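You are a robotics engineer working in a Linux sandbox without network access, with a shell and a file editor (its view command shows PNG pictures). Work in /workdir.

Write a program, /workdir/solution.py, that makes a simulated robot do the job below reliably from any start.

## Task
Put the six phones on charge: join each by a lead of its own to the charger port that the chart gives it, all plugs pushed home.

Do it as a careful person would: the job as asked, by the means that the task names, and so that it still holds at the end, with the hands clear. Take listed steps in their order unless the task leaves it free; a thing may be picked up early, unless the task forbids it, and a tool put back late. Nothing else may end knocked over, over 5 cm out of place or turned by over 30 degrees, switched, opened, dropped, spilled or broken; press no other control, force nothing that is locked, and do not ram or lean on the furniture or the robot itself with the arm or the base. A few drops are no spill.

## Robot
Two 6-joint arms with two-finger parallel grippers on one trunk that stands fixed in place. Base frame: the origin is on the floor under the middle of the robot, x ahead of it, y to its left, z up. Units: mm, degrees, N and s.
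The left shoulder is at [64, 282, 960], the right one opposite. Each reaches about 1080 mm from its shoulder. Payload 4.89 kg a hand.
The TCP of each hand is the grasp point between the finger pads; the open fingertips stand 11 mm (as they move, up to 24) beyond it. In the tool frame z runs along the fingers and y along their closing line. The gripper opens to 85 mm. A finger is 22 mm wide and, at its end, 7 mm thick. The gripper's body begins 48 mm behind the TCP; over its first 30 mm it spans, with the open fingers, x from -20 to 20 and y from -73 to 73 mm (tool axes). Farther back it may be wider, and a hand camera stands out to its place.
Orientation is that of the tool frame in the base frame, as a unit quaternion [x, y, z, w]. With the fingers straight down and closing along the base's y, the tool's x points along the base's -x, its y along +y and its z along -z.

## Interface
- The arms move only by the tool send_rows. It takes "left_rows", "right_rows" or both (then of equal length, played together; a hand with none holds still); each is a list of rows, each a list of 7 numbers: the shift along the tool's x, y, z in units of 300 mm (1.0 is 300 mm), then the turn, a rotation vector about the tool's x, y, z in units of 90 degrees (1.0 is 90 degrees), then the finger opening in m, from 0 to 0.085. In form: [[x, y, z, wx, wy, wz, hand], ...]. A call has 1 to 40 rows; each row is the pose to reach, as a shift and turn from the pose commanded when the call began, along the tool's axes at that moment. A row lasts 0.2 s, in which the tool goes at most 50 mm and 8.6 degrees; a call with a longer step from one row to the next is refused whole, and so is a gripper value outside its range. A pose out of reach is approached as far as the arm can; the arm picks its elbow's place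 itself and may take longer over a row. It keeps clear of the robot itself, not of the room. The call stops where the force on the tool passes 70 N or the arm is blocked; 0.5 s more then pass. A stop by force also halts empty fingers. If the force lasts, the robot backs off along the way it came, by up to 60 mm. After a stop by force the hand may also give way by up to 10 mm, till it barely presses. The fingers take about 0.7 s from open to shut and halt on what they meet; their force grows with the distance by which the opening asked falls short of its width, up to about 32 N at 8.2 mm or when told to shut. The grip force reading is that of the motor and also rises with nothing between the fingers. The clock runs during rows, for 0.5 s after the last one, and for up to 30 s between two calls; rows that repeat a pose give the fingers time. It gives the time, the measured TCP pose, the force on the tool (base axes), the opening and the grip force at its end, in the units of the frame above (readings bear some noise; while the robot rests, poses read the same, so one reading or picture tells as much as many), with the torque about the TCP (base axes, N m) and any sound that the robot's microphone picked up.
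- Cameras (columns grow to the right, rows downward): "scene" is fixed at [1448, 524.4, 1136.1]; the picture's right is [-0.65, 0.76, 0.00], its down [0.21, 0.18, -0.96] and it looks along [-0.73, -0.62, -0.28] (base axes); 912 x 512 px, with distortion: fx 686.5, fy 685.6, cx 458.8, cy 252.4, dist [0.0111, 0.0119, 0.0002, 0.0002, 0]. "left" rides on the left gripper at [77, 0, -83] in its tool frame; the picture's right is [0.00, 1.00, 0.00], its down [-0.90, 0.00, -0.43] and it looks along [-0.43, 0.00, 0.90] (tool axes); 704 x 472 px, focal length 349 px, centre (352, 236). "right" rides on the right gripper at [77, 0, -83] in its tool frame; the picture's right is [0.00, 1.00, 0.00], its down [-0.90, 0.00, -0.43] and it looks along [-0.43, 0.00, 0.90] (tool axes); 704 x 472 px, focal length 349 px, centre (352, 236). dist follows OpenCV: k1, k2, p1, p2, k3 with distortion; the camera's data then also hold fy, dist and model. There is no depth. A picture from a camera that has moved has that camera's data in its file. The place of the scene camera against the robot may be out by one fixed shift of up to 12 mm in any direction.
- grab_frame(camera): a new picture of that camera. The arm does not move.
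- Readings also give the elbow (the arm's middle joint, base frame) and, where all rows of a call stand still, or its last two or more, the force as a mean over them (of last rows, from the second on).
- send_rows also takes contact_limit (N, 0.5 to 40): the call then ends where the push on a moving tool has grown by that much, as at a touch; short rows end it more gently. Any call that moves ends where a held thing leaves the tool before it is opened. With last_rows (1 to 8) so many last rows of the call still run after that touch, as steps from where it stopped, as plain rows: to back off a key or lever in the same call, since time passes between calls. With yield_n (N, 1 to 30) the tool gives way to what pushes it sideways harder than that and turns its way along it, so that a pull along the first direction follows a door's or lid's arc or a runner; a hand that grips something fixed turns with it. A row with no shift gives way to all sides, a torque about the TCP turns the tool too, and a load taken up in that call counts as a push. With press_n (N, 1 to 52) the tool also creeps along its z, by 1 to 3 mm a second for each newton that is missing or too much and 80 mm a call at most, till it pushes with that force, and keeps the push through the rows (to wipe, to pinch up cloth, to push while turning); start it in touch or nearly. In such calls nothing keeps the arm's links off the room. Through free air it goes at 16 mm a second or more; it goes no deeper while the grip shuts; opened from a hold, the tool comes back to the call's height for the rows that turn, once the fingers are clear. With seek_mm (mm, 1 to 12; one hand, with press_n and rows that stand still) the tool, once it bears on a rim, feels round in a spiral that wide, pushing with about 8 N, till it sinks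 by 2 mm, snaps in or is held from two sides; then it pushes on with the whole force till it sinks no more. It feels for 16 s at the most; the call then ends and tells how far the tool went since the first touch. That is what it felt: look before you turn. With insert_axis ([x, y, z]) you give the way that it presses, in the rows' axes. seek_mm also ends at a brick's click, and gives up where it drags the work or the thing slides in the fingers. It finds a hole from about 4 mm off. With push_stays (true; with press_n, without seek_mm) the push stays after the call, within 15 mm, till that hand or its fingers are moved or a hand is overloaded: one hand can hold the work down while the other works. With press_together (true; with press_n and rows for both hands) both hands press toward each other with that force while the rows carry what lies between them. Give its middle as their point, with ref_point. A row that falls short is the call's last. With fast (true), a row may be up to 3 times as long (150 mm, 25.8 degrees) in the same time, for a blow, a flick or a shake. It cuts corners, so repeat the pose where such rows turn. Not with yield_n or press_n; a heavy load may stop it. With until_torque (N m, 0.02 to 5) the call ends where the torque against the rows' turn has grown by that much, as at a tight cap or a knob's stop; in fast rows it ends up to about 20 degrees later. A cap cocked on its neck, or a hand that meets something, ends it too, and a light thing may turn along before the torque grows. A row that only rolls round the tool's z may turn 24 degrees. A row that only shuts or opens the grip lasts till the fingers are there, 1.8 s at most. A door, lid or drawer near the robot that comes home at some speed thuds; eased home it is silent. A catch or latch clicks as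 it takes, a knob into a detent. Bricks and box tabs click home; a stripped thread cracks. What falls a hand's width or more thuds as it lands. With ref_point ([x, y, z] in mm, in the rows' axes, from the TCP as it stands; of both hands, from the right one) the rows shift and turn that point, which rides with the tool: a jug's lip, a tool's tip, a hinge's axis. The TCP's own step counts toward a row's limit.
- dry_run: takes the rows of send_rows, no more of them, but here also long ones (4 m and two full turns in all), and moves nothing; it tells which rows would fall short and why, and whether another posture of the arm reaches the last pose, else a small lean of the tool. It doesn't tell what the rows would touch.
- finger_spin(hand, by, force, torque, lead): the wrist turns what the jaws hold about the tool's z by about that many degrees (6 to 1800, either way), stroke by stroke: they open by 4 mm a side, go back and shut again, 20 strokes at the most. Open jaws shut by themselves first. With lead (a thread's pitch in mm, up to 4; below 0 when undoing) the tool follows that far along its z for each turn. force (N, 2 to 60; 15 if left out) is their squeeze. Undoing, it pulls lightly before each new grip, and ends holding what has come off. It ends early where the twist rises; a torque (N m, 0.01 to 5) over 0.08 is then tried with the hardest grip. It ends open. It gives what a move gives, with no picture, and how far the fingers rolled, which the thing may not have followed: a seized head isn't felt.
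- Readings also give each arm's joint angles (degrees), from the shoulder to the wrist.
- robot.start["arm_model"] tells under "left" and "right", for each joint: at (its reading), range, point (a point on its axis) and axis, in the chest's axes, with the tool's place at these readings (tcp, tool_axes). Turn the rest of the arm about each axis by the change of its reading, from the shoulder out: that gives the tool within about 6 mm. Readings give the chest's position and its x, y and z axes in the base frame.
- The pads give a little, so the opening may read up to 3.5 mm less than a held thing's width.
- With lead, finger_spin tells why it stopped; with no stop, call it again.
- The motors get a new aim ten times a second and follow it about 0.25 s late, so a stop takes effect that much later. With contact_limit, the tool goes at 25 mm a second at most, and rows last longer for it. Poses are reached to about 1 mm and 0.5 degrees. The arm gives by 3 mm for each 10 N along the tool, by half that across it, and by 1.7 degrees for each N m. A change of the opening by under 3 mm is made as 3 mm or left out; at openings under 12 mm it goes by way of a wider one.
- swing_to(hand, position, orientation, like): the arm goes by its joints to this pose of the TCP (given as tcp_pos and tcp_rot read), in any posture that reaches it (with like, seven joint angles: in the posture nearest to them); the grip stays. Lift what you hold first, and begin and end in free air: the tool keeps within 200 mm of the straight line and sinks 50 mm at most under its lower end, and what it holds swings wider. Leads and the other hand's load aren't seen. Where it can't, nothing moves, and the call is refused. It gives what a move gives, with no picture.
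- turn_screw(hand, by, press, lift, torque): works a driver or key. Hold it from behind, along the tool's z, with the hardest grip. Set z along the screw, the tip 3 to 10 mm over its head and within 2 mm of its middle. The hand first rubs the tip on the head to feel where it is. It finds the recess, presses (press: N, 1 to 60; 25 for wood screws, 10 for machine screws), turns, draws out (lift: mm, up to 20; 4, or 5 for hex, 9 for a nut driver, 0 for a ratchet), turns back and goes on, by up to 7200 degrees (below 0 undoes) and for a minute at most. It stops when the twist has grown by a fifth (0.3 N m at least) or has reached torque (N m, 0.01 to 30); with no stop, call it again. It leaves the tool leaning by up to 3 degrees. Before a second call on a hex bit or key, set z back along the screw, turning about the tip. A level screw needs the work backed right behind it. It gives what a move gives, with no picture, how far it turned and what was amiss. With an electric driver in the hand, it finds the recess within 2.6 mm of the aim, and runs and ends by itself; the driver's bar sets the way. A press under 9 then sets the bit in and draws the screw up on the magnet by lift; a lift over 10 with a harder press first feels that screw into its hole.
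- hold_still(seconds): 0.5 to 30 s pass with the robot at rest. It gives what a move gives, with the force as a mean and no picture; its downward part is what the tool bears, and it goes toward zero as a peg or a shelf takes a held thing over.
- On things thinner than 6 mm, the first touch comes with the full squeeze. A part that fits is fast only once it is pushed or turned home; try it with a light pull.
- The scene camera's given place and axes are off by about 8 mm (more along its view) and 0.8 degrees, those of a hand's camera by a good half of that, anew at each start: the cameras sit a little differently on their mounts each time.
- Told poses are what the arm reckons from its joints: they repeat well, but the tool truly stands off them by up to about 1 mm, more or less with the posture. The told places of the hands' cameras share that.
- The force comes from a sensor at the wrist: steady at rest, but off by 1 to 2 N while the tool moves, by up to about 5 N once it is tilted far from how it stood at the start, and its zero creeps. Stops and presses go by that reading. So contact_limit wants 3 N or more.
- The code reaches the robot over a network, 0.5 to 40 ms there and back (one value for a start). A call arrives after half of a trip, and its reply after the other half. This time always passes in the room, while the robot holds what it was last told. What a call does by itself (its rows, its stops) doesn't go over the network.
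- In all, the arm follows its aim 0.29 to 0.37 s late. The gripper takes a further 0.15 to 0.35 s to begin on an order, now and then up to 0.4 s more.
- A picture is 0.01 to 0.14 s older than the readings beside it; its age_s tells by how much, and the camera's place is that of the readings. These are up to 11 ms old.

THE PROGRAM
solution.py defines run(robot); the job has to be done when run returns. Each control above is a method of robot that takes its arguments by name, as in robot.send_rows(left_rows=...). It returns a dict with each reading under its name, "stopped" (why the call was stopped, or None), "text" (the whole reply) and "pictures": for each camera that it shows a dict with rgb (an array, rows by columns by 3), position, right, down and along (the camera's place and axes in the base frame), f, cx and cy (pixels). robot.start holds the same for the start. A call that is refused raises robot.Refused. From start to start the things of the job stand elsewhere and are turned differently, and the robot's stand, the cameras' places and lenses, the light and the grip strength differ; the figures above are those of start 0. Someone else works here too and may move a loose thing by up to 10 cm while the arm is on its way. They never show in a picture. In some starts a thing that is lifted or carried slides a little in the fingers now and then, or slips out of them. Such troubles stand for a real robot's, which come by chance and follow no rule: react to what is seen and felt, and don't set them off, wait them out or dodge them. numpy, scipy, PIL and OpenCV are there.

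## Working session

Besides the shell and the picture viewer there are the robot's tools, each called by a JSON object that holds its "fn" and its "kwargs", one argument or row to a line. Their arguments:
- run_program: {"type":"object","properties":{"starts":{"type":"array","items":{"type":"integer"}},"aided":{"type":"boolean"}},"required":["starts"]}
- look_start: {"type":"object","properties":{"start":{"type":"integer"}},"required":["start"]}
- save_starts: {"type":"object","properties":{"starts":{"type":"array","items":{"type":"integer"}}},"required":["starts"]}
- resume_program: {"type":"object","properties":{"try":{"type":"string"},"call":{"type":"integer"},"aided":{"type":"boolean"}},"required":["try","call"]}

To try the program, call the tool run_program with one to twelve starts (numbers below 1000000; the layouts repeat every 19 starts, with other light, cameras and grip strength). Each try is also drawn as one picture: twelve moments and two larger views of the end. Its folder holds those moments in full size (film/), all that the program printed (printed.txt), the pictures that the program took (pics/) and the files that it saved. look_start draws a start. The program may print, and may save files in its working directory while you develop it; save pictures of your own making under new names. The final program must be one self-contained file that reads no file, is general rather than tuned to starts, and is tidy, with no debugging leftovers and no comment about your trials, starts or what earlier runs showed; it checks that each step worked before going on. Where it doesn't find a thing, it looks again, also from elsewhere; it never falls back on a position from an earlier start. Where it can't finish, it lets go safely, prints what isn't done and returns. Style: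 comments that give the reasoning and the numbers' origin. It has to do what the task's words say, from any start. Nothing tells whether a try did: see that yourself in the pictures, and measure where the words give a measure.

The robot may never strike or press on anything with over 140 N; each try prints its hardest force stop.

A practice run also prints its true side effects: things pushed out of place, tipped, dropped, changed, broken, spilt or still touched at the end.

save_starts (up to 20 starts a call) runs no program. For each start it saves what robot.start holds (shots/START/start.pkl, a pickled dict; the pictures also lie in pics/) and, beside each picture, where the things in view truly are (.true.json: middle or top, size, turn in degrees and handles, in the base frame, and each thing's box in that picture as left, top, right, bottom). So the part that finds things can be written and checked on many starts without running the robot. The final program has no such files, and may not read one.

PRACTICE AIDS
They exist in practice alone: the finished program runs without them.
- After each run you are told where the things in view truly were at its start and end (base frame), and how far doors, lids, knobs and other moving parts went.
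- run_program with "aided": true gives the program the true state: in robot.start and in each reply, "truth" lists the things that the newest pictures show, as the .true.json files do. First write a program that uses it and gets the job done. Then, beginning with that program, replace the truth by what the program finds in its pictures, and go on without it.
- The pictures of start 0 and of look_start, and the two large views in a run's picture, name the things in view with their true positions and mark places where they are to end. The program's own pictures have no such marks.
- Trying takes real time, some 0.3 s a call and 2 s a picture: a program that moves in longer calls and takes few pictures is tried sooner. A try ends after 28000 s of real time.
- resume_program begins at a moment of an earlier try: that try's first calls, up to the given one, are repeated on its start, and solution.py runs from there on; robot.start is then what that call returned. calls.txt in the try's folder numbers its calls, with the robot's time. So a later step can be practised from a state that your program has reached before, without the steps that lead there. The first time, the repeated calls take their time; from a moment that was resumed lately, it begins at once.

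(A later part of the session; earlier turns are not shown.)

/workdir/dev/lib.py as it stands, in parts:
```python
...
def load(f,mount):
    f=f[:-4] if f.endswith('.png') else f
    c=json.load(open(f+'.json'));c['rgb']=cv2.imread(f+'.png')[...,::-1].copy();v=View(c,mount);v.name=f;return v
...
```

```bash
cd /workdir && cat src/30_station.py src/35_chart.py
```

```text
# -------------------------------------------------------------------------------- the station

# The furniture, measured with the calibrated camera.  Heights count from the table top, and
# "ahead" from the line of the phones' front ends toward the leads.
PHONE_PITCH, PHONE_WIDTH, PHONE_LENGTH, PHONE_TOP = 78.0, 66.5, 146.0, 75.0
SOCKET_SIZE, SOCKET_HEIGHT = (9.6, 3.8), 70.0
PORT_PITCH, PORT_SIZE, PORT_HEIGHT = 48.0, (13.4, 5.6), 27.0
CHARGER_AHEAD, CHARGER_LENGTH, CHARGER_TOP = 48.0, 298.0, 44.0
AXIS_DROP = 0.9  # a seated plug bears no load this far under the middle of the dark opening
USUAL_TABLE = 740.0  # a work table's height: for the first rough look, until it is measured


def wood_tint(tint):
    """The commonest tint among these pixels: that of the table, which fills most of them."""
    tint = tint.reshape(-1, 3)
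    wood = np.median(tint, 0)
    for reach in (0.3, 0.15, 0.1):
        near = np.hypot(*(tint[:, 1:] - wood[1:]).T) < reach
        wood = np.median(tint[near], 0) if near.any() else wood
    return wood


def find_rack(view, table):
    """Middle of the phones' front line and the heading in which their sockets face, or None.

    Seen from above, the rack is a comb: six bars that are not wood, with wood between them.
    """
    step = 2.0
    below = np.append(view.pos[:2], table + PHONE_TOP)
    columns, rows = np.arange(-400, 400, step), np.arange(-400, 160, step)
    comb = np.zeros((int(PHONE_LENGTH / step) + 7, int(6 * PHONE_PITCH / step) + 1), np.float32)
    across = (np.arange(comb.shape[1]) * step) % PHONE_PITCH - PHONE_PITCH / 2
    bars = abs(across) < PHONE_WIDTH / 2
    comb[3:-4, bars] = 1
    comb = np.where(comb > 0, 1 / comb.sum(), -1 / (comb == 0).sum()).astype(np.float32)
    best = (0.25, None)  # a rack in plain view scores over 0.5
    wood = None
    for heading in np.arange(70.0, 110.5, 1.0):
        places = grid(below, direction(heading - 90), direction(heading), columns, rows)
        seen = view.sample(places, view.clear_of_open_fingers()) > 250
        tint = tints(view.sample(places))
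        wood = wood_tint(tint[seen]) if wood is None else wood
        foreign = np.clip(np.hypot(*np.moveaxis(tint[..., 1:] - wood[1:], -1, 0)) / 0.3, 0, 1)
        scores = cv2.matchTemplate(np.where(seen, foreign, 0.5).astype(np.float32), comb,
                                   cv2.TM_CCORR)
        _, score, _, (column, row) = cv2.minMaxLoc(scores)
        if score > best[0]:
            best = (score, (places[row + comb.shape[0] - 4, column + comb.shape[1] // 2], heading))
    log('rack', best)  #D
    return best[1]


def find_hole(views, guess, heading, size, reach):
    """Middle of the dark opening of this size on an upright face near `guess`, and its contrast.

    Each picture is laid onto trial faces.  Only on the true one do they all show, at the same
    place, a box that is darker than each of its four borders.  `reach` bounds the search across,
    ahead and up.
    """
    step, border = 0.25, 1.5
    across, ahead = direction(heading - 90), direction(heading)
    width, height, rim = (int(round(length / step)) | 1 for length in (*size, border))
    aside, above = (width + rim) // 2, (height + rim) // 2
    pad_x, pad_z = aside + rim, above + rim
    columns = np.arange(-int(reach[0] / step) - pad_x, int(reach[0] / step) + pad_x + 1) * step
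    rows = np.arange(-int(reach[2] / step) - pad_z, int(reach[2] / step) + pad_z + 1) * step
    maps = [np.log(view.rgb.max(2).astype(np.float32) + 4) for view in views]
    best = (guess, 0.0)
    for depth in np.arange(-reach[1], reach[1] + step, step):
        places = grid(guess + depth * ahead, across, UP, columns, rows)
        total = 0
        for view, brightness in zip(views, maps):
            face = view.sample(places, brightness)
            box, upright, level = (cv2.blur(face, shape) for shape in
                                   ((width, height), (rim, height), (width, rim)))
            borders = np.array([np.roll(upright, aside, 1), np.roll(upright, -aside, 1),
                                np.roll(level, above, 0), np.roll(level, -above, 0)])
            total = total + (borders.mean(0) + borders.min(0)) / 2 - box
        total = total[pad_z:-pad_z, pad_x:-pad_x] / len(views)
        _, contrast, _, (column, row) = cv2.minMaxLoc(total)
        if contrast > best[1]:
            best = (places[row + pad_z, column + pad_x], contrast)
    return best


def good_views(views, point, heading):
    """Those of the views that show an opening here from near by and from its front."""
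    chosen = []
    for view in views:
        sight = view.pos - point
        column, row = view.project(point).round().astype(int)
        rows, columns = view.rgb.shape[:2]
        if (np.linalg.norm(sight) < 290 and sight @ direction(heading) > 0.4 * np.linalg.norm(sight)
                and 25 < column < columns - 25 and 15 < row < rows - 15
                and view.clear_of_open_fingers()[row + 5, column]):
            chosen.append(view)
    return chosen


class Station:
    """Charger and rack.  The origin is on the table, under the middle of the charger's face."""

    def __init__(self, origin, heading):
        self.origin, self.heading = np.asarray(origin, float), heading
        self.across, self.ahead = direction(heading - 90), direction(heading)
        self.cast = 1.0  # red over blue of a white thing in this camera's pictures

    @property
    def table(self):
        return self.origin[2]

    def at(self, across, ahead, height=0.0):
        return self.origin + across * self.across + ahead * self.ahead + height * UP

    def local(self, points):
        return (np.asarray(points) - self.origin) @ np.column_stack([self.across, self.ahead, UP])

    def holds(self, points, margin=0.0):
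        """Which of the points lie within `margin` of the charger, or of the rack with its phones.
        The shelf stands out 5 mm from under the phones, and 13 mm beside them."""
        across, ahead, height = np.moveaxis(self.local(points), -1, 0)
        return (((abs(across) < CHARGER_LENGTH / 2 + margin) & (ahead < margin)
                 & (height < CHARGER_TOP + margin))
                | ((abs(across) < 3 * PHONE_PITCH + 7 + margin) & (ahead < 5 - CHARGER_AHEAD + margin)
                   & (height < PHONE_TOP + margin)))

    def hides(self, eye, places):
        """Which of these places on the table the furniture hides from that eye."""
        rise = (eye - places) / (eye[2] - places[..., 2:])
        return np.any([self.holds(places + height * rise, 2.0) for height in (0, 20, 39, 55, 71)], 0)



# ---------------------------------------------------------------------------------- the chart

class Chart:
    """The board behind the rack, as the plane that most of the features there lie in."""

    SWATCH, ROW_PITCHES = (66.0, 28.0), (36.0, 48.0)  # its fields as measured, some 42 mm apart

    def __init__(self, features, station):
        across, ahead, height = station.local(features).T
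        behind = -ahead - CHARGER_AHEAD - PHONE_LENGTH
        points = features[(abs(across) < 400) & (behind > 15) & (behind < 400) & (height > PHONE_TOP)]
        if len(points) < 15:
            raise Trouble('no chart is seen behind the rack')
        trios = points[np.random.default_rng(0).integers(len(points), size=(400, 3))]
        normals = np.cross(trios[:, 1] - trios[:, 0], trios[:, 2] - trios[:, 0])
        normals /= np.linalg.norm(normals, axis=1, keepdims=True) + 1e-9
        fitting = abs(((points - trios[:, :1]) * normals[:, None]).sum(2)) < 3.0
        facing = abs(normals @ station.ahead) > 0.7
        points = points[fitting[np.argmax(fitting.sum(1) * facing)]]
        self.middle = points.mean(0)
        normal = np.linalg.svd(points - self.middle, full_matrices=False)[2][2]
        self.normal = normal * np.sign(normal @ station.ahead)
        self.across = np.cross(self.normal, UP) / np.linalg.norm(np.cross(self.normal, UP))
        self.down = np.cross(self.normal, self.across)
        self.near_edge = points[:, 0].min() - 30.0  # the margin of the paper has no features
        log('chart', len(points), self.middle, self.normal * 100, points.min(0), points.max(0))  #D

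    def clears(self, elbow, wrist):
        """Whether a forearm keeps off the board.  Its tube is some 45 mm thick about its axis, and
        the housing of the wrist's first joint stands out by 70 mm."""
        share = np.clip((self.near_edge - elbow[0]) / (wrist[0] - elbow[0]), 0, 1)
        return ((wrist - self.middle) @ self.normal > 82
                and (elbow + share * (wrist - elbow) - self.middle) @ self.normal > 62)

    def read(self, view, phones):
        """For each row from the top the phone whose colour it shows, and the paper's colour.

        `phones` holds the phones' colours.  None is returned unless this picture shows six even
        fields, one under the other, of which each is clearly like one of the phones.
        """
        step = 2.0
        span = np.arange(-300, 300, step)
        places = grid(self.middle, self.across, self.down, span, span)
        rgb = view.sample(places)
        seen = view.sample(places, view.clear_of_open_fingers()) > 250
        near = rgb[seen & (np.linalg.norm(places - self.middle, axis=2) < 80)]
        if len(near) < 200:
            return None
        paper = np.median(near[near.min(1) > np.median(near.min(1))], 0)
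        hue = (tints(rgb) - tints(paper))[..., 1:]
        coloured = (np.clip(np.linalg.norm(hue, axis=2) / 0.3, 0, 1) * seen).astype(np.float32)
        width, height = (int(length / step) for length in self.SWATCH)
        columns = []
        for pitch in np.arange(*self.ROW_PITCHES):
            tops = 3 + (np.arange(6) * pitch / step).round().astype(int)
            comb = np.zeros((tops[-1] + height + 3, width + 8), np.float32)
            for top in tops:
                comb[top:top + height, 4:-4] = 1
            comb = np.where(comb > 0, 1 / comb.sum(), -1 / (comb == 0).sum()).astype(np.float32)
            scores = cv2.matchTemplate(coloured, comb, cv2.TM_CCORR)
            peaks = np.argwhere((scores == cv2.dilate(scores, np.ones((15, 15)))) & (scores > 0.3))
            columns += [(scores[row, column], [
                np.s_[row + top + 3:row + top + height - 3, column + 9:column + width - 1]
                for top in tops]) for row, column in peaks]
        phone_hues = (tints(phones) - tints(paper))[:, 1:]
        bright = rgb.max(2)
        for _, boxes in sorted(columns, key=lambda column: -column[0]):
            if all(seen[box].mean() > 0.9 and bright[box].std() < 0.15 * bright[box].mean()
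                   for box in boxes):
                hues = np.array([np.median(hue[box], (0, 1)) for box in boxes])
                unlike = np.linalg.norm(hues[:, None] - phone_hues[None], axis=2)
                order = unlike.argmin(1)
                log('chart rows', _, (boxes[5][0].start - boxes[0][0].start) * 0.4, order, unlike[range(6), order] * 10, np.sort(unlike, 1)[:, 1] * 10, paper)  #D
                if len(set(order)) == 6:
                    return order, paper
        return None


def phone_colours(view, station):
    """The colours of the phones' backs, from the robot's side of the rack outward."""
    return np.array([np.median(view.sample(grid(
        station.at((slot - 2.5) * PHONE_PITCH, -CHARGER_AHEAD, PHONE_TOP), station.across,
        -station.ahead, np.arange(-20, 21, 2), np.arange(15, 70, 2))), (0, 1)) for slot in range(6)])


def first_port_is_nearest(view, station):
    """Whether the numbers on the charger's top rise away from the robot.  Half way up, a 1 is
    only a stem, with less than half the ink of a 6."""
    inks = []
    for slot in (0, 5):
        label = view.sample(grid(station.at((slot - 2.5) * PORT_PITCH, 0, CHARGER_TOP), station.across,
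                                 -station.ahead, np.arange(-16, 16, 0.5), np.arange(11, 20, 0.5)))
        inks.append((label.mean(2) < 0.6 * np.percentile(label.mean(2), 80)).mean())
    log('inks', np.array(inks) * 100)  #D
    return inks[0] < inks[1]
```

```bash
cd /workdir && cat src/40_plugs.py src/50_survey.py
```

```text
# ---------------------------------------------------------------------------------- the leads

class Kind:
    """The shape of a plug, measured in close pictures; the widths agree with the grip's reading."""

    def __init__(self, name, width, height, length, tip_width, tip_length):
        self.name, self.width, self.height, self.length = name, width, height, length
        self.tip_width, self.tip_length = tip_width, tip_length


WIDE, SMALL = Kind('wide', 16.0, 8.0, 24.0, 12.0, 9.0), Kind('small', 12.0, 7.0, 22.0, 8.3, 6.5)
SLEEVE_LENGTH, SLEEVE_WIDTH, CABLE_WIDTH, CABLE_LENGTH = 10.0, 5.5, 3.6, 355.0


class Plug:
    """Where a plug lies.  `front` is the middle of its body's front face, where the metal tip
    begins; `heading` points from there back to its cable, and that end is raised by `tilt`."""

    def __init__(self, kind, front, heading, white, score, tilt=0.0):
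        self.kind, self.front, self.heading, self.tilt = kind, front, heading % 360, tilt
        self.white, self.score = white, score
        self.axis = np.cos(np.radians(tilt)) * direction(heading) + np.sin(np.radians(tilt)) * UP

    def at(self, back):
        return self.front + back * self.axis

    @property
    def middle(self):
        return self.at(self.kind.length / 2)

    @property
    def cable_end(self):
        return self.at(self.kind.length + SLEEVE_LENGTH)

    def spine(self):
        """Points along its axis from the tip to the sleeve's end, and its half width at each."""
        kind = self.kind
        backs = np.arange(-kind.tip_length, kind.length + SLEEVE_LENGTH + 1, 3.0)
        widths = np.select([backs < 0, backs < kind.length + 1], [kind.tip_width, kind.width],
                           SLEEVE_WIDTH)
        return self.at(backs[:, None]), widths / 2

    def moved(self, shift, turn=0.0, tilt=0.0, kind=None):
        """The same plug shifted, turned about its middle and given this tilt."""
        plug = Plug(kind or self.kind, self.front, self.heading + turn, self.white, self.score, tilt)
        plug.front = self.middle + shift - plug.kind.length / 2 * plug.axis
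        return plug
    def __repr__(self): return '%s%s(%.0f,%.0f,%.0f q%.2f%s)' % (self.kind.name[0], 'bw'[int(self.white)], *self.middle[:2], self.heading, self.score, ' z%.1f t%.1f' % (self.middle[2], self.tilt) if self.tilt or abs(self.middle[2] - 744) > 2 else '')  #D


@functools.lru_cache(2000)
def outline(kind, step, slant=(0.0, 0.0)):
    """A filter that answers 1 to this plug's outline and 0 to any even ground.

    Rows run from the tip back along the cable.  Seen from aside, a plug shows its flanks too and
    looks wider and longer by its height times `slant` (less a little for its rounded edges).
    Also returned: the row of the body's front face.
    """
    fine = 0.25
    across, back = np.meshgrid(np.arange(-16, 16 + fine, fine), np.arange(-16, 46 + fine, fine))
    wider, longer = 0.4 * kind.height * np.array(slant)
    shape = ((abs(across) < kind.width / 2 + wider) & (back > -longer)
             & (back < kind.length + longer))
    shape |= ((abs(across) < kind.tip_width / 2 + wider / 2) & (back > -kind.tip_length - longer / 2)
              & (back < 1))
    shape |= (abs(across) < SLEEVE_WIDTH / 2) & (back > 1) & (back < kind.length + SLEEVE_LENGTH)
    shape |= (abs(across) < CABLE_WIDTH / 2) & (back > 1)
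    inward = cv2.distanceTransform(shape.astype(np.uint8), cv2.DIST_L2, 3) * fine
    outward = cv2.distanceTransform((~shape).astype(np.uint8), cv2.DIST_L2, 3) * fine
    # The outline tells most, so the body's core counts for less; the cable soon bends away.
    fade = np.clip((kind.length + 19 - back) / 9, 0, 1)
    inside = shape * np.where(inward < 2.5, 1.0, 0.5) * fade
    outside = (~shape & (outward < 3.0)) * fade
    weights = (inside / inside.sum() - outside / outside.sum()).astype(np.float32)
    every = int(round(step / fine))
    weights = cv2.blur(weights, (every | 1, every | 1))[::every, ::every] * every ** 2
    return weights - weights.mean(), int(round(16 / step))


class Tabletop:
    """What one picture shows of the table in front of the station, as maps at 0.5 mm a cell."""

    STEP = 0.5

    def __init__(self, view, station):
        self.view, self.eye, self.station = view, view.pos, station
        self.height = station.table + 4.0  # half way up a plug
        self.origin = station.at(-330, -30, 4.0)
        places = grid(self.origin, station.across, station.ahead, np.arange(0, 720, self.STEP),
                      np.arange(0, 350, self.STEP))
        rgb = view.sample(places)
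        self.seen = ((view.sample(places, view.clear_of_open_fingers()) > 250)
                     & ~station.hides(view.pos, places[::4, ::4]).repeat(4, 0).repeat(4, 1))
        # White, black and metal all lack the wood's yellow, so the share of it that is missing
        # in a cell tells how much of the cell is covered, however blurred the picture is.
        yellow = rgb[..., 0] - rgb[..., 2] * station.cast
        bright = rgb.mean(2) + 1
        tint = tints(rgb[::4, ::4])
        wood = wood_tint(tint[self.seen[::4, ::4]])
        bare = (np.hypot(*np.moveaxis(tint[..., 1:] - wood[1:], -1, 0)) < 0.12) & self.seen[::4, ::4]
        bare = cv2.erode(bare.astype(np.uint8), np.ones((3, 3), np.uint8)).astype(np.float32)

        def of_bare_wood(values):
            """The values as the wood close by has them, in whatever shade lies there."""
            blurred = [cv2.GaussianBlur(layer, (0, 0), 3) + 0.01 * cv2.GaussianBlur(layer, (0, 0), 15)
                       for layer in (values[::4, ::4] * bare, bare)]
            usual = np.median(values[::4, ::4][bare > 0]) if bare.any() else 1.0
            return cv2.resize((blurred[0] + 1e-5 * usual) / (blurred[1] + 1e-5), values.shape[::-1])

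        self.cover = np.clip(1.25 * (0.9 - yellow / np.maximum(of_bare_wood(yellow), 3)), 0, 1)
        self.cover[~self.seen] = 0.4
        self.shade = np.log(bright / of_bare_wood(bright))
        # The table's top is the hull of the wood; the dark floor beyond it is no plug.
        self.on_table = np.zeros(self.seen.shape, np.uint8)
        solid = cv2.findNonZero(cv2.erode(bare, np.ones((3, 3), np.uint8)).astype(np.uint8))
        if solid is not None:
            cv2.fillConvexPoly(self.on_table, cv2.convexHull(solid) * 4, 1)
            self.on_table = cv2.dilate(self.on_table, np.ones((17, 17), np.uint8))

    def cells(self, points):
        offset = np.asarray(points) - self.origin
        return np.stack([offset @ self.station.across, offset @ self.station.ahead], -1) / self.STEP

    def read(self, layer, points):
        """A map's values at a grid of places."""
        return cv2.remap(layer.astype(np.float32, copy=False), self.cells(points).astype(np.float32),
                         None, cv2.INTER_LINEAR, borderMode=cv2.BORDER_REPLICATE)

    def as_seen(self, points):
        """Where things that are not on the table appear in the maps."""
        sight = points - self.eye
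        return self.eye + sight * (self.height - self.eye[2]) / sight[..., 2:]

    def fit(self, rough, turns):
        """The best fit within 7 mm and these turns of a roughly known plug, at its height."""
        kind, sight, fits = rough.kind, rough.middle - self.eye, []
        weights, front_row = outline(kind, self.STEP, tuple(
            round(abs(sight @ direction(rough.heading + turn) / sight[2]), 1) for turn in (-90, 0)))
        columns = (np.arange(weights.shape[1] + 28) - weights.shape[1] // 2 - 14) * self.STEP
        rows = (np.arange(weights.shape[0] + 28) - front_row - 14) * self.STEP
        for turn in turns:
            trial = rough.moved(0, turn, rough.tilt)
            places = grid(trial.front, direction(trial.heading - 90), trial.axis, columns, rows)
            scores = cv2.matchTemplate(self.read(self.cover, self.as_seen(places)), weights,
                                       cv2.TM_CCORR)
            _, score, _, (column, row) = cv2.minMaxLoc(scores)
            fits.append((score, *places[row + front_row, column + weights.shape[1] // 2], turn))
        # The mean over the fits that are nearly as good as the best is finer than their steps.
        fits = np.array(fits)
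        score = fits[:, 0].max()
        *front, turn = np.average(fits[:, 1:], 0, np.maximum(fits[:, 0] - score + 0.015, 0))
        plug = Plug(kind, np.array(front), rough.heading + turn, False, score, rough.tilt)
        # A black body may shine, so its round sleeve and cable are asked as well.
        spine = grid(plug.front, direction(plug.heading - 90), plug.axis, [-1, 0, 1],
                     np.arange(2, kind.length + 18))
        plug.white = np.median(self.read(self.shade, self.as_seen(spine))) > -0.1
        return plug

    def plug_near(self, rough, kinds):
        rough = max((self.fit(rough.moved(0, 0, rough.tilt, kind), range(-12, 13, 6))
                     for kind in kinds), key=lambda plug: plug.score)
        return self.fit(rough, range(-5, 6))

    def plugs(self):
        """All that looks like a loose plug, the surest first."""
        cover = cv2.resize(self.cover, None, fx=0.5, fy=0.5, interpolation=cv2.INTER_AREA)
        weights, front_row = outline(Kind('either', 14.5, 7.5, 23.0, 10.0, 8.0), 1.0)
        headings, answers = np.arange(0, 360, 15), []
        for heading in headings:
            turn = cv2.getRotationMatrix2D((weights.shape[1] // 2, front_row + 11.5),
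                                           float(self.station.heading - heading), 1.0)
            turn[:, 2] += 36 - np.array([weights.shape[1] // 2, front_row + 11.5])
            answers.append(cv2.filter2D(cover, -1, cv2.warpAffine(weights, turn, (73, 73))))
        best, which = np.max(answers, 0), np.argmax(answers, 0)
        best[~(self.seen & (self.on_table > 0))[::2, ::2]] = 0
        peaks = np.argwhere((best == cv2.dilate(best, np.ones((9, 9), np.uint8))) & (best > 0.27))
        found = []
        for row, column in sorted(peaks, key=lambda peak: -best[tuple(peak)])[:30]:
            middle = self.origin + column * self.station.across + row * self.station.ahead
            if all(np.linalg.norm(middle - plug.middle) > 11 or plug.score < 0.6 for plug in found):
                rough = Plug(WIDE, middle, headings[which[row, column]], False, 0.0)
                rough.front = middle - WIDE.length / 2 * rough.axis
                found += [self.plug_near(rough.moved(0, flip), (WIDE, SMALL)) for flip in (0, 180)]
        kept = []
        for plug in sorted(found, key=lambda plug: -plug.score):
            spine = np.array([plug.at(back) for back in (0, 11, 22)])
            if plug.score > 0.35 and all(
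                    np.linalg.norm(spine - other.at(back), axis=1).min() > 9
                    for other in kept for back in (-4, 4, 12, 20, 28)):
                kept.append(plug)
        return kept

    def links(self, start, heading, white, plugs):
        """For each plug, how well a cable of this colour is seen to run to it from `start`.

        Many paths are grown at once, 4 mm a step, and those are kept that stay on such a cable
        and bend least.  The answer is near 1 for an unbroken cable and 0 where no path arrives.
        """
        tone = np.clip((self.shade + 0.1) / 0.2 if white else -self.shade / 0.3, 0, 1)
        cable = cv2.GaussianBlur(self.cover * (0.4 + 0.6 * tone), (0, 0), 1.2)
        cable[~self.seen | (self.on_table == 0)] = 0.55  # a cable may or may not be there
        turns = np.array([0, -5, 5, -11, 11, -19, 19, -28, 28])  # at most a radius of 8 mm
        ends = np.array([plug.cable_end for plug in plugs]).reshape(-1, 3)
        arrivals = np.array([plug.heading + 180 for plug in plugs])
        places = start + np.array([-2, 0, 2])[:, None] * direction(heading - 90)
        headings, bends, costs = np.full(3, float(heading)), np.zeros(3), np.zeros(3)
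        best = np.zeros(len(plugs))
        for count in range(1, int(1.25 * CABLE_LENGTH / 4)):
            costs = (costs[:, None] + (turns / 45) ** 2 + ((turns - bends[:, None]) / 30) ** 2).ravel()
            bends, headings = np.tile(turns, len(bends)), (headings[:, None] + turns).ravel()
            angles = np.radians(headings)
            places = places.repeat(len(turns), 0) + 4 * np.column_stack(
                [np.cos(angles), np.sin(angles), 0 * angles])
            costs += 1 - self.read(cable, places[None])[0]
            order = np.argsort(costs)
            states = np.column_stack([places[order, :2] / 2, headings[order] / 10]).round()
            kept = order[np.sort(np.unique(states @ [1e6, 1e3, 1], return_index=True)[1])[:600]]
            places, headings, bends, costs = places[kept], headings[kept], bends[kept], costs[kept]
            if count > 0.8 * CABLE_LENGTH / 4:
                there = ((np.linalg.norm(places[:, None, :2] - ends[:, :2], axis=2) < 5)
                         & (abs(wrapped(headings[:, None] - arrivals)) < 35))
                best = np.maximum(best, (there * (1 - costs[:, None] / count)).max(0))
        return best


def in_space(rough, top, slanted):
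    """A plug's true height and tilt, from its fits to a picture from above and one from aside.

    To each eye, the plug's axis lies in one plane with its fit; the two planes cross in it.
    """
    plug, other = (tabletop.plug_near(rough, [rough.kind]) for tabletop in (top, slanted))
    eye, other_eye = top.eye, slanted.eye
    normal, other_normal = np.cross(plug.front - eye, plug.axis), np.cross(other.front - other_eye, other.axis)
    axis = np.cross(normal, other_normal)
    axis *= np.sign(axis @ plug.axis) / np.linalg.norm(axis)
    sight = plug.front - eye
    front = eye + sight * ((other_eye - eye) @ other_normal) / (sight @ other_normal)
    score = (plug.score + other.score) / 2 - 0.3 * (plug.white != rough.white)
    return Plug(plug.kind, front, np.degrees(np.arctan2(axis[1], axis[0])), rough.white, score,
                np.clip(np.degrees(np.arcsin(axis[2])), -50, 50))


def locate(rough, eye, top, slanted):
    """Measure a plug that was seen from `eye` in two close pictures.

    It may hang on a cable, and so be anywhere along that line of sight; low is likelier.
    """
    table, found = top.station.table, []
    for height in range(4, 60, 9):
        along = (eye - rough.middle) * (table + height - rough.middle[2]) / (eye - rough.middle)[2]
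        found.append(in_space(rough.moved(along), top, slanted))
        if found[-1].score > 0.62 and abs(found[-1].middle[2] - table - height) < 7:
            break
    plug = in_space(max(found, key=lambda plug: plug.score - abs(plug.middle[2] - table) / 500), top, slanted)
    # Against plugs known to lie flat, the method reads 2 degrees of tilt too little, and scatters
    # by 2 degrees and 1.5 mm.  Within that, a plug is taken to be level and to touch the table.
    tilt = plug.tilt + 2 if abs(plug.tilt + 2) > 4 else 0.0
    resting = plug.kind.height / 2 + plug.kind.length / 2 * np.sin(np.radians(abs(tilt)))
    free = plug.middle[2] - table - resting
    return plug.moved(-(free if free < 2.5 else 0.5) * UP, 0, tilt)


# --------------------------------------------------------------------------------- the survey

class Hole:
    """A port or a phone's socket: the middle of its opening, and the kind of plug that it takes."""

    def __init__(self, name, kind, place):
        self.name, self.kind, self.place = name, kind, place
        self.partner = None  # the hole that the chart joins it to
        self.end = None  # the end of a lead that sits in it
        self.misses = 0  # how often a plug has not gone in since the hole was measured


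class Surveyor:
    """Looks at the workplace with the right hand's camera, and keeps what it has measured."""

    def __init__(self, robot):
        self.robot, self.hand = robot, Hand(robot, 'right')
        self.mount = np.zeros(6)
        self.station = self.chart = None
        self.holes = []

    def look_from(self, pos, heading, pitch=0.0, roll=0.0):
        # The rows at rest let the fingers open and the arm stand still before the picture.
        dwell = 1 if self.hand.opening > 80 else 3
        self.hand.move(leg(pos, self.hand.leaned(pos, heading, pitch, roll), 85, dwell=dwell))
        return self.picture()

    def picture(self):
        reply = self.robot.grab_frame(camera='right')
        self.truth = reply.get('truth') or []  #D
        log('  picture', self.robot.n)  #D
        return View(reply['pictures']['right'], self.mount)

    def look_around(self, stands):
        """Pictures from stands given as across, ahead, height, turn, pitch and roll."""
        return [self.look_from(self.station.at(*stand[:3]), self.station.heading + stand[3], *stand[4:])
                for stand in stands]

    def find_station(self):
        """Find the rack from above, 350 mm over the table, and return that picture."""
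        # The left hand makes room.  The right one turns close to the trunk, away from the board.
        Hand(self.robot, 'left').move(leg([520, 460, 1100]))
        self.hand.move(leg([min(self.hand.pos[0], 540), self.hand.pos[1], 1100]),
                       leg([560, -130, 1100], hand_frame(135)))
        for x, y in ((780, -130), (760, -30), (700, 100)):
            view = self.look_from(np.array([x, y, 1090.0]), 90, -10)
            if self.place_station(view):
                return view
        raise Trouble('the rack with the phones is not to be seen')

    def place_station(self, view):
        rack = find_rack(view, USUAL_TABLE)
        if rack:
            middle, heading = rack
            self.station = Station(middle + CHARGER_AHEAD * direction(heading) - PHONE_TOP * UP, heading)
        return bool(rack)

    def measure_ports(self, views):
        """Set the station by the row of its six ports."""
        station = self.station
        offsets = (np.arange(6) - 2.5) * PORT_PITCH
        guesses = [station.at(offset, 0, PORT_HEIGHT) for offset in offsets]
        found = [find_hole(good_views(views, guess, station.heading), guess, station.heading,
                           PORT_SIZE, (6, 7, 5)) for guess in guesses]
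        log('ports', [(station.local(place), round(contrast, 2)) for place, contrast in found])  #D
        clear = np.array([contrast > 0.35 for _, contrast in found])
        if clear.sum() < 4:
            raise Trouble("the charger's ports are not clearly seen")
        places = np.array([place for place, _ in found])[clear]
        run, middle = np.polyfit(offsets[clear], places, 1)
        self.station = Station(middle - PORT_HEIGHT * UP, np.degrees(np.arctan2(run[1], run[0])) + 90)
        log('station', self.station.origin, self.station.heading)  #D

    def measure_socket(self, views, guess):
        """The phones lie loose, so each socket is sought by itself, at the shelf's height."""
        station = self.station
        place, contrast = find_hole(good_views(views, guess, station.heading), guess, station.heading,
                                    SOCKET_SIZE, (12, 6, 0))
        log('socket', station.local(place), round(contrast, 2))  #D
        return place if contrast > 0.2 else None

    def measure_again(self, socket):
        """A phone may have been nudged since the survey."""
        across = self.station.local(socket.place)[0]
        views = self.look_around([(min(across, 115) + aside, -10, 135, 0, -35, 0) for aside in (-70, 0)])
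        place = self.measure_socket(views, socket.place + AXIS_DROP * UP)
        if place is not None:
            socket.place[:2] = place[:2]

    def feel_height(self):
        """Touch the charger's top between two numbers: the hand's own reckoning of heights is up
        to 1 mm off, and the fingers have to stop just short of the table."""
        station, hand = self.station, self.hand
        top = station.at(0, -18, CHARGER_TOP + FINGER_LENGTH)
        hand.move(leg(top + 60 * UP, hand_frame(station.heading), 0, dwell=2), leg(top + 5 * UP, dwell=2))
        if hand.travel(leg(top - 5 * UP, step=1.5), contact_limit=4):
            raise Trouble("the charger's top is not where it was seen")
        log('felt', hand.pos[2] - top[2])  #D
        station.origin[2] += hand.pos[2] - top[2]
        hand.move(leg(top + 60 * UP))

    def read_chart(self, views, phones):
        """The phones' places in the rack in the order of the chart's rows."""
        for stand in ((20, 0, 240, 0, -45, 0), (90, 0, 240, 0, -45, 0), (-60, 0, 240, 0, -45, 0), None):
            for view in views:
                reading = self.chart.read(view, phones)
                if reading:
                    order, paper = reading
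                    self.station.cast = paper[0] / paper[2]
                    return order
            views = self.look_around([stand] if stand else [])
        raise Trouble('the chart cannot be read')

    def survey(self):
        """Measure the station's holes, and pair them as the chart says."""
        above = self.find_station()
        # The hand is turned about each of its axes for the calibration; the lower stands face
        # the openings, and two of the others the chart.
        views = [above] + self.look_around([
            (70, 0, 210, 45, 0, 15), (50, 0, 230, 5, -45, 0), (-70, 0, 230, 20, -45, 0),
            (-100, 20, 200, -40, 0, -15), (-120, -10, 122, 0, -35, 0), (0, -10, 122, 0, -35, 0),
            (115, -10, 125, 0, -35, 0)])
        features = calibrate(views, self.mount)
        self.place_station(above)
        self.measure_ports(views)
        station = self.station
        self.chart = Chart(features, station)
        phones = phone_colours(above, station)
        sockets = []
        for slot in range(6):
            guess = station.at((slot - 2.5) * PHONE_PITCH, -CHARGER_AHEAD, SOCKET_HEIGHT)
            place = self.measure_socket(views, guess)
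            sockets.append(Hole('phone %d in the rack' % (slot + 1), SMALL, guess if place is None else place))
        order = self.read_chart(views[2:4], phones)
        self.feel_height()
        for socket in sockets:
            socket.place[2] = station.table + SOCKET_HEIGHT - AXIS_DROP
        slots = range(6) if first_port_is_nearest(above, station) else range(5, -1, -1)
        ports = [Hole('port %d' % (row + 1), WIDE, station.at((slot - 2.5) * PORT_PITCH, 0, PORT_HEIGHT - AXIS_DROP))
                 for row, slot in enumerate(slots)]
        # The chart lists the ports from 1 to 6, top down.
        for port, slot in zip(ports, order):
            port.partner, sockets[slot].partner = sockets[slot], port
        self.holes = ports + sockets
```

View /workdir/start0/pics/000_scene.png

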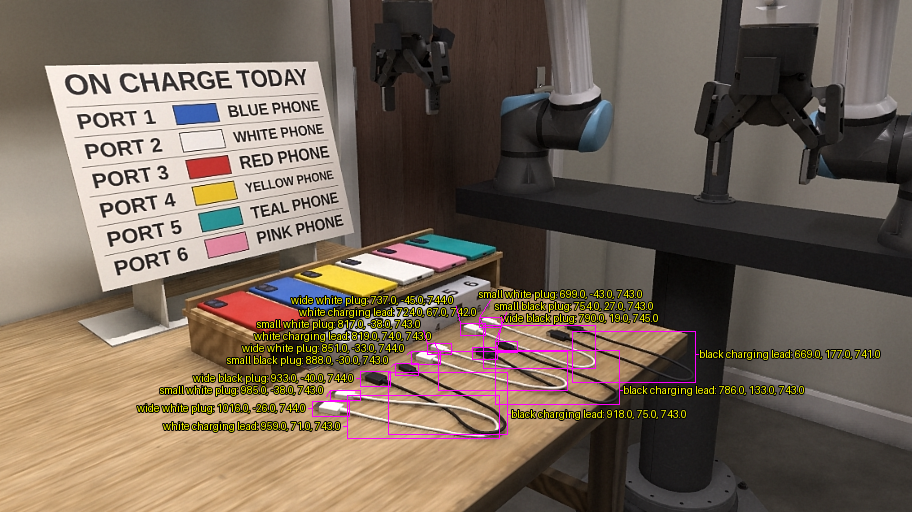

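```bash
cd /workdir && cat dev/x3.py dev/s.py dev/p.py dev/lib.py; ls runs | tail -20; nproc; free -g
```

```text
def level2(self, across, pitch, slack, force):
    hand, station, hold, kind = self.hand, self.station, self.hold, self.hold.kind
    axes = hand_frame(station.heading, pitch)
    pivot = kind.length / 2 + (5 if hold.pitch < 0 else 0)
    front = hold.front + pivot * (plug_axis(hold.pitch) - plug_axis(pitch))
    flat = station.at(across, -kind.length - 7, CHARGER_TOP + kind.height / 2)
    pos = flat - axes @ front
    hand.move(self.above(pos, station.heading, pitch), leg(pos + 16 * UP, axes, step=20, dwell=1))
    self.peek('before')
    corner = lambda: (hand.pos + hand.axes @ FINGER_FRONT)[2] - station.table - CHARGER_TOP
    if slack:
        self.press(5, -UP, leg(dwell=8)); log('loose: touch corner %.1f' % corner())
    self.press(force, -UP, leg(opening=hand.gap + slack if slack else 0, dwell=12))
    log('loose: gap', hand.gap, 'corner %.1f' % corner(), hand.force)
    if slack: hand.grip(0)
    deeper = flat[2] - (hand.pos + hand.axes @ front)[2]
    log('level', hold.pitch, pitch, 'deeper %.1f corner %.1f' % (deeper, corner()), hand.gap)
    hold.front, hold.pitch, hold.rough = front + hand.axes.T @ (deeper * UP), pitch, False
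    hand.move(leg(pos + 8 * UP, step=5), self.above(pos, station.heading, pitch))
    self.peek('after')
def run(robot):
    job = begin(robot); job.overview()
    ends = sorted(job.ends, key=lambda e: e.plug.middle[0])
    small, wide = [e for e in ends if e.kind is SMALL and not e.white][1], [e for e in ends if e.kind is WIDE and not e.white][0]
    for end, g, slack, force in [(small, (0, 30, 0), 0, 30), (small, (0, -20, 0), 0, 30), (small, (0, -20, 0), -3.3, 20), (small, (-15, 30, 8), -3.3, 20), (small, (10, -25, 10), 0, 30),
                                 (wide, (0, 30, 0), 0, 30), (wide, (-20, 30, 8), -3.3, 20), (wide, (0, -25, 10), -3.3, 20)]:
        try:
            log('#####', end.kind.name, g, slack, force)
            job.overview(); close = job.look_at(end)
            end.plug = end.plug.moved((740 + end.kind.height / 2 - end.plug.middle[2]) * UP)
            job.take(end, Grasp(end.plug, *g, job.station.table, []), close)
            level2(job, -70, 0, slack, force)
            job.put_down()
        except Trouble as t:
            log('TROUBLE', t); _recover(job)
"""short log view: s.py RUN [from-state [to-state]]"""
import sys,re
a=sys.argv; lo=int(a[2]) if len(a)>2 else 0; hi=int(a[3]) if len(a)>3 else 1e9
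n=0; out=''
for l in open('/workdir/runs/%s/log.txt'%a[1]):
    w=l.split()
    if l.startswith('-- state'): n=int(w[2]); out+='\nS%d'%n if lo<=n<=hi else ''; continue
    if not n or not lo<=n<=hi or not w: continue
    if re.match(r'    [rl] ',l):
        if 'heard' in l and 'snap' not in l: out+=' HEARD'+l[l.index('heard')+5:].strip()
        if 'stopped' in l and 'force on the tool changed' not in l: out+=' STOP:'+l[l.index('stopped'):].strip()[-45:]
        continue
    if w[0]=='overview':
        m=re.findall(r"\('\?', (\w\w\([^)]*\))",l); out+=(' HIDDEN '+' '.join(m)) if m else ''; continue
    if w[0] in('adopt','hold','pressed','truth') or w[0].startswith('['): continue
    if w[0]=='picture': out+='[%s]'%w[1]
    elif w[0]=='=====': out+=' %s %s>%s'%(w[1],w[2],''.join(w[4:6]))
    elif w[0]=='close': out+=' '+' '.join(w[2:]).strip(')')
    elif w[0]=='take': out+=' take'+','.join(w[-3:])
    elif w[0]=='entry': out+=' e'+w[1]
    elif w[0]=='insert': out+=' ins'+l[l.rindex('[')+1:].split()[0].strip('0.-')*0+(' side%.0f'%float(l[l.rindex('[')+1:].split()[0]) if abs(float(l[l.rindex('[')+1:].split()[0]))>1 else '')
    elif w[0]=='try': out+=' t'+w[4]
    elif w[0]=='rock': out+=' r'+w[4]
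    elif w[0]=='in': out+=re.sub(r' +',' ',l[l.index('hand')+4:l.rindex('[')]).rstrip()
    elif w[0]=='SEATED': out+=' OK'+re.sub(r' +',' ',l[l.index('('):l.index(' F ')]).replace('(0, 0)','').replace(' off','')
    elif w[0]=='shift': out+=' shift %s>%s'%(w[1],w[4][2:])
    elif w[0]=='at': out+=' @%s %s'%(w[1][3:],w[2].strip(')'))
    elif w[0]=='slide': out+=' sl'+','.join(w[-3:])
    else: out+=' '+' '.join(w)
print(out)
"""montage by call number: p.py RUN n n .. [RUN n ..] [-c -s --crop -g]"""
import sys,glob,re,argparse; sys.path.insert(0,'/workdir/dev')
def pic(run,call):
    run='/workdir/runs/'+run
    grabs=[int(l.split()[1]) for l in open(run+'/log.txt') if l.startswith('  picture')]
    files=sorted(glob.glob(run+'/pics/*_right.png'),key=lambda f:int(f.split('/')[-1].split('_')[0]))
    return files[len(files)-len(grabs)+grabs.index(call)]
if __name__=='__main__':
    from mont import mont
    a=argparse.ArgumentParser();a.add_argument('items',nargs='+');a.add_argument('-c',type=int,default=3);a.add_argument('-s',type=float,default=.6);a.add_argument('--crop',type=int,nargs=4);a.add_argument('-g',type=float,default=1);a=a.parse_args()
    files=[]
    for i in a.items:
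        if i.isdigit(): files.append(pic(run,int(i)))
        elif i.endswith('.png'): files.append(i)
        else: run=i
    mont(files,'/workdir/tmp/m.png',a.c,a.s,a.crop,a.g)
import glob,json,os,sys
exec(''.join(open(f).read() for f in sorted(glob.glob('/workdir/src/*.py'))))
def load(f,mount):
    f=f[:-4] if f.endswith('.png') else f
    c=json.load(open(f+'.json'));c['rgb']=cv2.imread(f+'.png')[...,::-1].copy();v=View(c,mount);v.name=f;return v
def save(name,rgb): cv2.imwrite('/workdir/tmp/'+name,np.clip(rgb,0,255).astype('u1')[...,::-1] if rgb.ndim==3 else np.clip(rgb,0,255).astype('u1'))
013_start1
013_start4
013_start5
014_start5
015_start0
016_start0
017_start0
017_start4
018_start0
019_start0
020_start0
021_start0
022_start0
022_start1
022_start3
022_start4
023_start5
024_start0
025_start0
026_start0
2
               total        used        free      shared  buff/cache   available
Mem:               3           0           3           0           0           3
Swap:              0           0           0
```

```bash
cd /workdir && cat dev/t_plan.py dev/t_top2.py; python - <<'E'
import json,glob
for s in range(19):
    f=glob.glob(f'shots/{s}/pics/*scene*.true.json')
    d=json.load(open(f[0]))
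    if s==0: print(type(d), d[0] if isinstance(d,list) else d.keys())
E
```

```text
exec(open('/workdir/dev/t_top2.py').read().split("if __name__")[0])
for s in (5,6,2,0):
    j=job_for(s); st=j.station; c=j.chart
    if s in(5,0): st.origin[:2]=795,-77.5
    for name,place,tip in (('p1',st.at(120,0,26.1),9),('blue',st.at(117,-48,69.1),6.5),('yellow',st.at(39,-48,69.1),6.5)):
        out=''
        for pitch in (-5,0,5,10,15):
            seat=place-hand_frame(90,pitch)@[-14-0.3*pitch,0,21]
            need=next(r for r in np.arange(0,20,.5) if j.hand.forearm(seat+(tip+5)*st.ahead,hand_frame(90,pitch,r)) is not None)
            e,w=j.hand.forearm(seat,hand_frame(90,pitch,need))
            share=np.clip((c.near_edge-e[0])/(w[0]-e[0]),0,1)
            out+='  p%d: roll %.1f clear w%.0f e%.0f'%(pitch,need,(w-c.middle)@c.normal,(e+share*(w-e)-c.middle)@c.normal)
        print(s,name,out,w.round(),e.round())
exec(open('/workdir/dev/lib.py').read())
import pickle
LOG[0]=open('/dev/null','w')
start=pickle.load(open('/workdir/shots/0/start.pkl','rb'))
class R: pass
r=R(); r.start=start
charts=pickle.load(open('/workdir/tmp/charts.pkl','rb'))
def job_for(s):
    j=Job(r); o,h,c=charts[s]; j.station=Station(o,h); j.chart=Chart.__new__(Chart); j.chart.__dict__=c; return j
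if __name__=='__main__':
  for s in range(8):
    j=job_for(s); st=j.station
    out='%d '%s
    for hd in (90,70,50):
        out+=' | h%d'%hd
        for a in (-60,0,60,120):
            ok=[]
            for p in range(-15,46,5):
                ax=hand_frame(hd,p); pos=st.at(a,-14,44+1.5)-ax@FINGER_FRONT
                f=j.hand.forearm(pos,ax)
                if f is not None and j.chart.clears(*f): ok.append(p)
            out+=' %s'%(('%d..%d'%(ok[0],ok[-1])) if ok else '-')
    print(out)
<class 'dict'> dict_keys(['time_s', 'things'])
```

```bash
cd /workdir && python - <<'E'
import json,glob
for s in range(19):
    T={}
    for f in glob.glob(f'shots/{s}/pics/*.true.json'):
        for t in json.load(open(f))['things']:
            if 'plug' in t['name']:
                k=[v for k,v in t.items() if k in('middle','centre','top')][0]
                T[tuple(round(x) for x in k[:2])]=(t['name'][0]+t['name'].split()[1][0],[v for k,v in t.items() if 'turn' in k or 'yaw' in k][0])
    print(s,' '.join('%s%d,%d,%d'%(v[0],k[0],k[1],(v[1]-90)%360) for k,v in sorted(T.items())))
E
python dev/p.py 2>/dev/null; ls runs/012_start0/pics | head -30
```

```text
0 sw699,-43,87 ww737,-45,87 sb754,27,81 wb790,19,80 sw817,-38,92 ww851,-33,96 sb888,-30,86 wb933,-40,96 sw985,-38,114 ww1016,-26,110
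1 sw681,-63,96 ww719,-60,96 sb761,-66,61 wb798,-77,57 sw809,-30,62 ww854,-34,71 sb944,-81,89 wb981,-89,80 sw982,-22,106 ww1025,-8,108
2 sw668,-89,93 ww706,-87,93 sb735,-27,78 wb772,-35,78 sw824,-80,83 ww862,-85,83 sb882,-33,127 wb912,-10,127 sw980,-60,83 ww1017,-64,83
3 sw662,-12,96 ww700,-8,96 sb736,-28,99 wb773,-23,99 sw807,3,88 ww845,1,88 sb891,45,77 wb927,4,68 sw1001,-32,117 ww1035,-13,115
4 sw653,-132,82 ww690,-138,82 sb732,-118,79 wb767,-127,88 sw814,-132,98 ww847,-119,99 sb877,-67,57 wb909,-88,57 sw1021,-185,94 ww1059,-183,94
5 sw657,6,82 ww691,19,74 sb739,-4,102 wb777,-10,103 sw826,-12,77 ww863,-20,77 sb903,-31,114 sw920,44,86 wb937,-16,114 ww958,41,86
6 sw674,-36,101 ww713,-33,106 sb744,-91,95 wb782,-88,95 sw798,-35,85 ww836,-39,85 sb908,-78,86 sw918,13,91 wb946,-81,86 ww956,13,91
7 sw652,16,98 ww690,21,98 sb745,-32,102 wb782,-24,102 sw828,-13,87 ww866,-15,87 sb902,-1,95 wb940,2,95 sw958,72,64 ww992,55,64
8 sw673,-9,74 ww709,-16,80 sb765,-13,98 wb785,-25,94 sw804,25,56 ww836,6,64 sb900,8,118 wb934,25,115 sw976,-44,83 ww1014,-49,83
9 sw663,24,99 ww701,30,99 sb731,-21,90 wb769,-21,90 sw806,-31,92 sb836,18,99 ww844,-30,92 wb874,24,99 sw1011,-53,88 ww1049,-54,88
10 sw673,27,82 ww706,30,80 sb737,-36,96 wb775,-32,98 sw807,-2,94 ww845,0,94 sb890,-43,105 wb927,-34,105 sw977,-24,92 ww1015,-23,92
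11 sw658,-12,88 ww697,-12,89 sb729,4,102 wb768,6,101 sw812,-27,73 ww848,-40,74 sb900,-2,102 wb937,5,103 sw978,0,83 ww1016,-5,83
12 sw665,-7,108 ww702,4,108 sb738,-43,94 wb776,-40,94 sw793,16,93 ww830,21,99 sb890,-15,105 wb924,-3,115 sw975,13,120 ww1008,32,120
13 sw672,-31,121 ww704,-12,121 sb742,-33,84 wb780,-37,84 sw814,-29,79 sb839,29,78 ww851,-36,79 wb876,21,78 sw974,-57,78 ww1012,-65,78
14 sw653,-34,94 ww691,-32,94 sb732,-44,94 wb770,-42,94 sw806,-33,90 ww844,-34,90 sb884,-7,92 wb922,-5,92 sw972,11,77 ww1009,2,77
15 sw659,-15,95 ww696,-12,95 sb755,1,74 wb792,-9,74 sw836,-34,87 sb872,23,104 ww874,-37,87 wb908,33,107 sw974,41,104 ww1011,50,104
16 sw677,-2,78 ww714,-9,78 sb757,29,82 wb794,22,91 sw831,8,92 ww869,9,92 sb909,-34,85 wb947,-37,85 sw981,-24,94 ww1018,-21,94
17 sw658,-9,88 ww696,-10,88 sb739,-6,101 wb776,1,101 sb836,18,89 wb874,17,89 sw888,-36,80 ww926,-42,80 sw963,31,62 ww996,13,62
18 sw658,-10,83 ww696,-16,85 sb731,-31,95 wb768,-28,95 sw794,21,86 ww832,19,86 sb878,34,110 wb911,51,107 sw997,-53,90 ww1036,-53,90
000_left.json
000_left.png
000_right.json
000_right.png
000_scene.json
000_scene.png
004_right.json
004_right.png
006_right.json
006_right.png
009_right.json
009_right.png
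011_right.json
011_right.png
014_right.json
014_right.png
016_right.json
016_right.png
018_right.json
018_right.png
021_right.json
021_right.png
023_right.json
023_right.png
025_right.json
025_right.png
028_right.json
028_right.png
```

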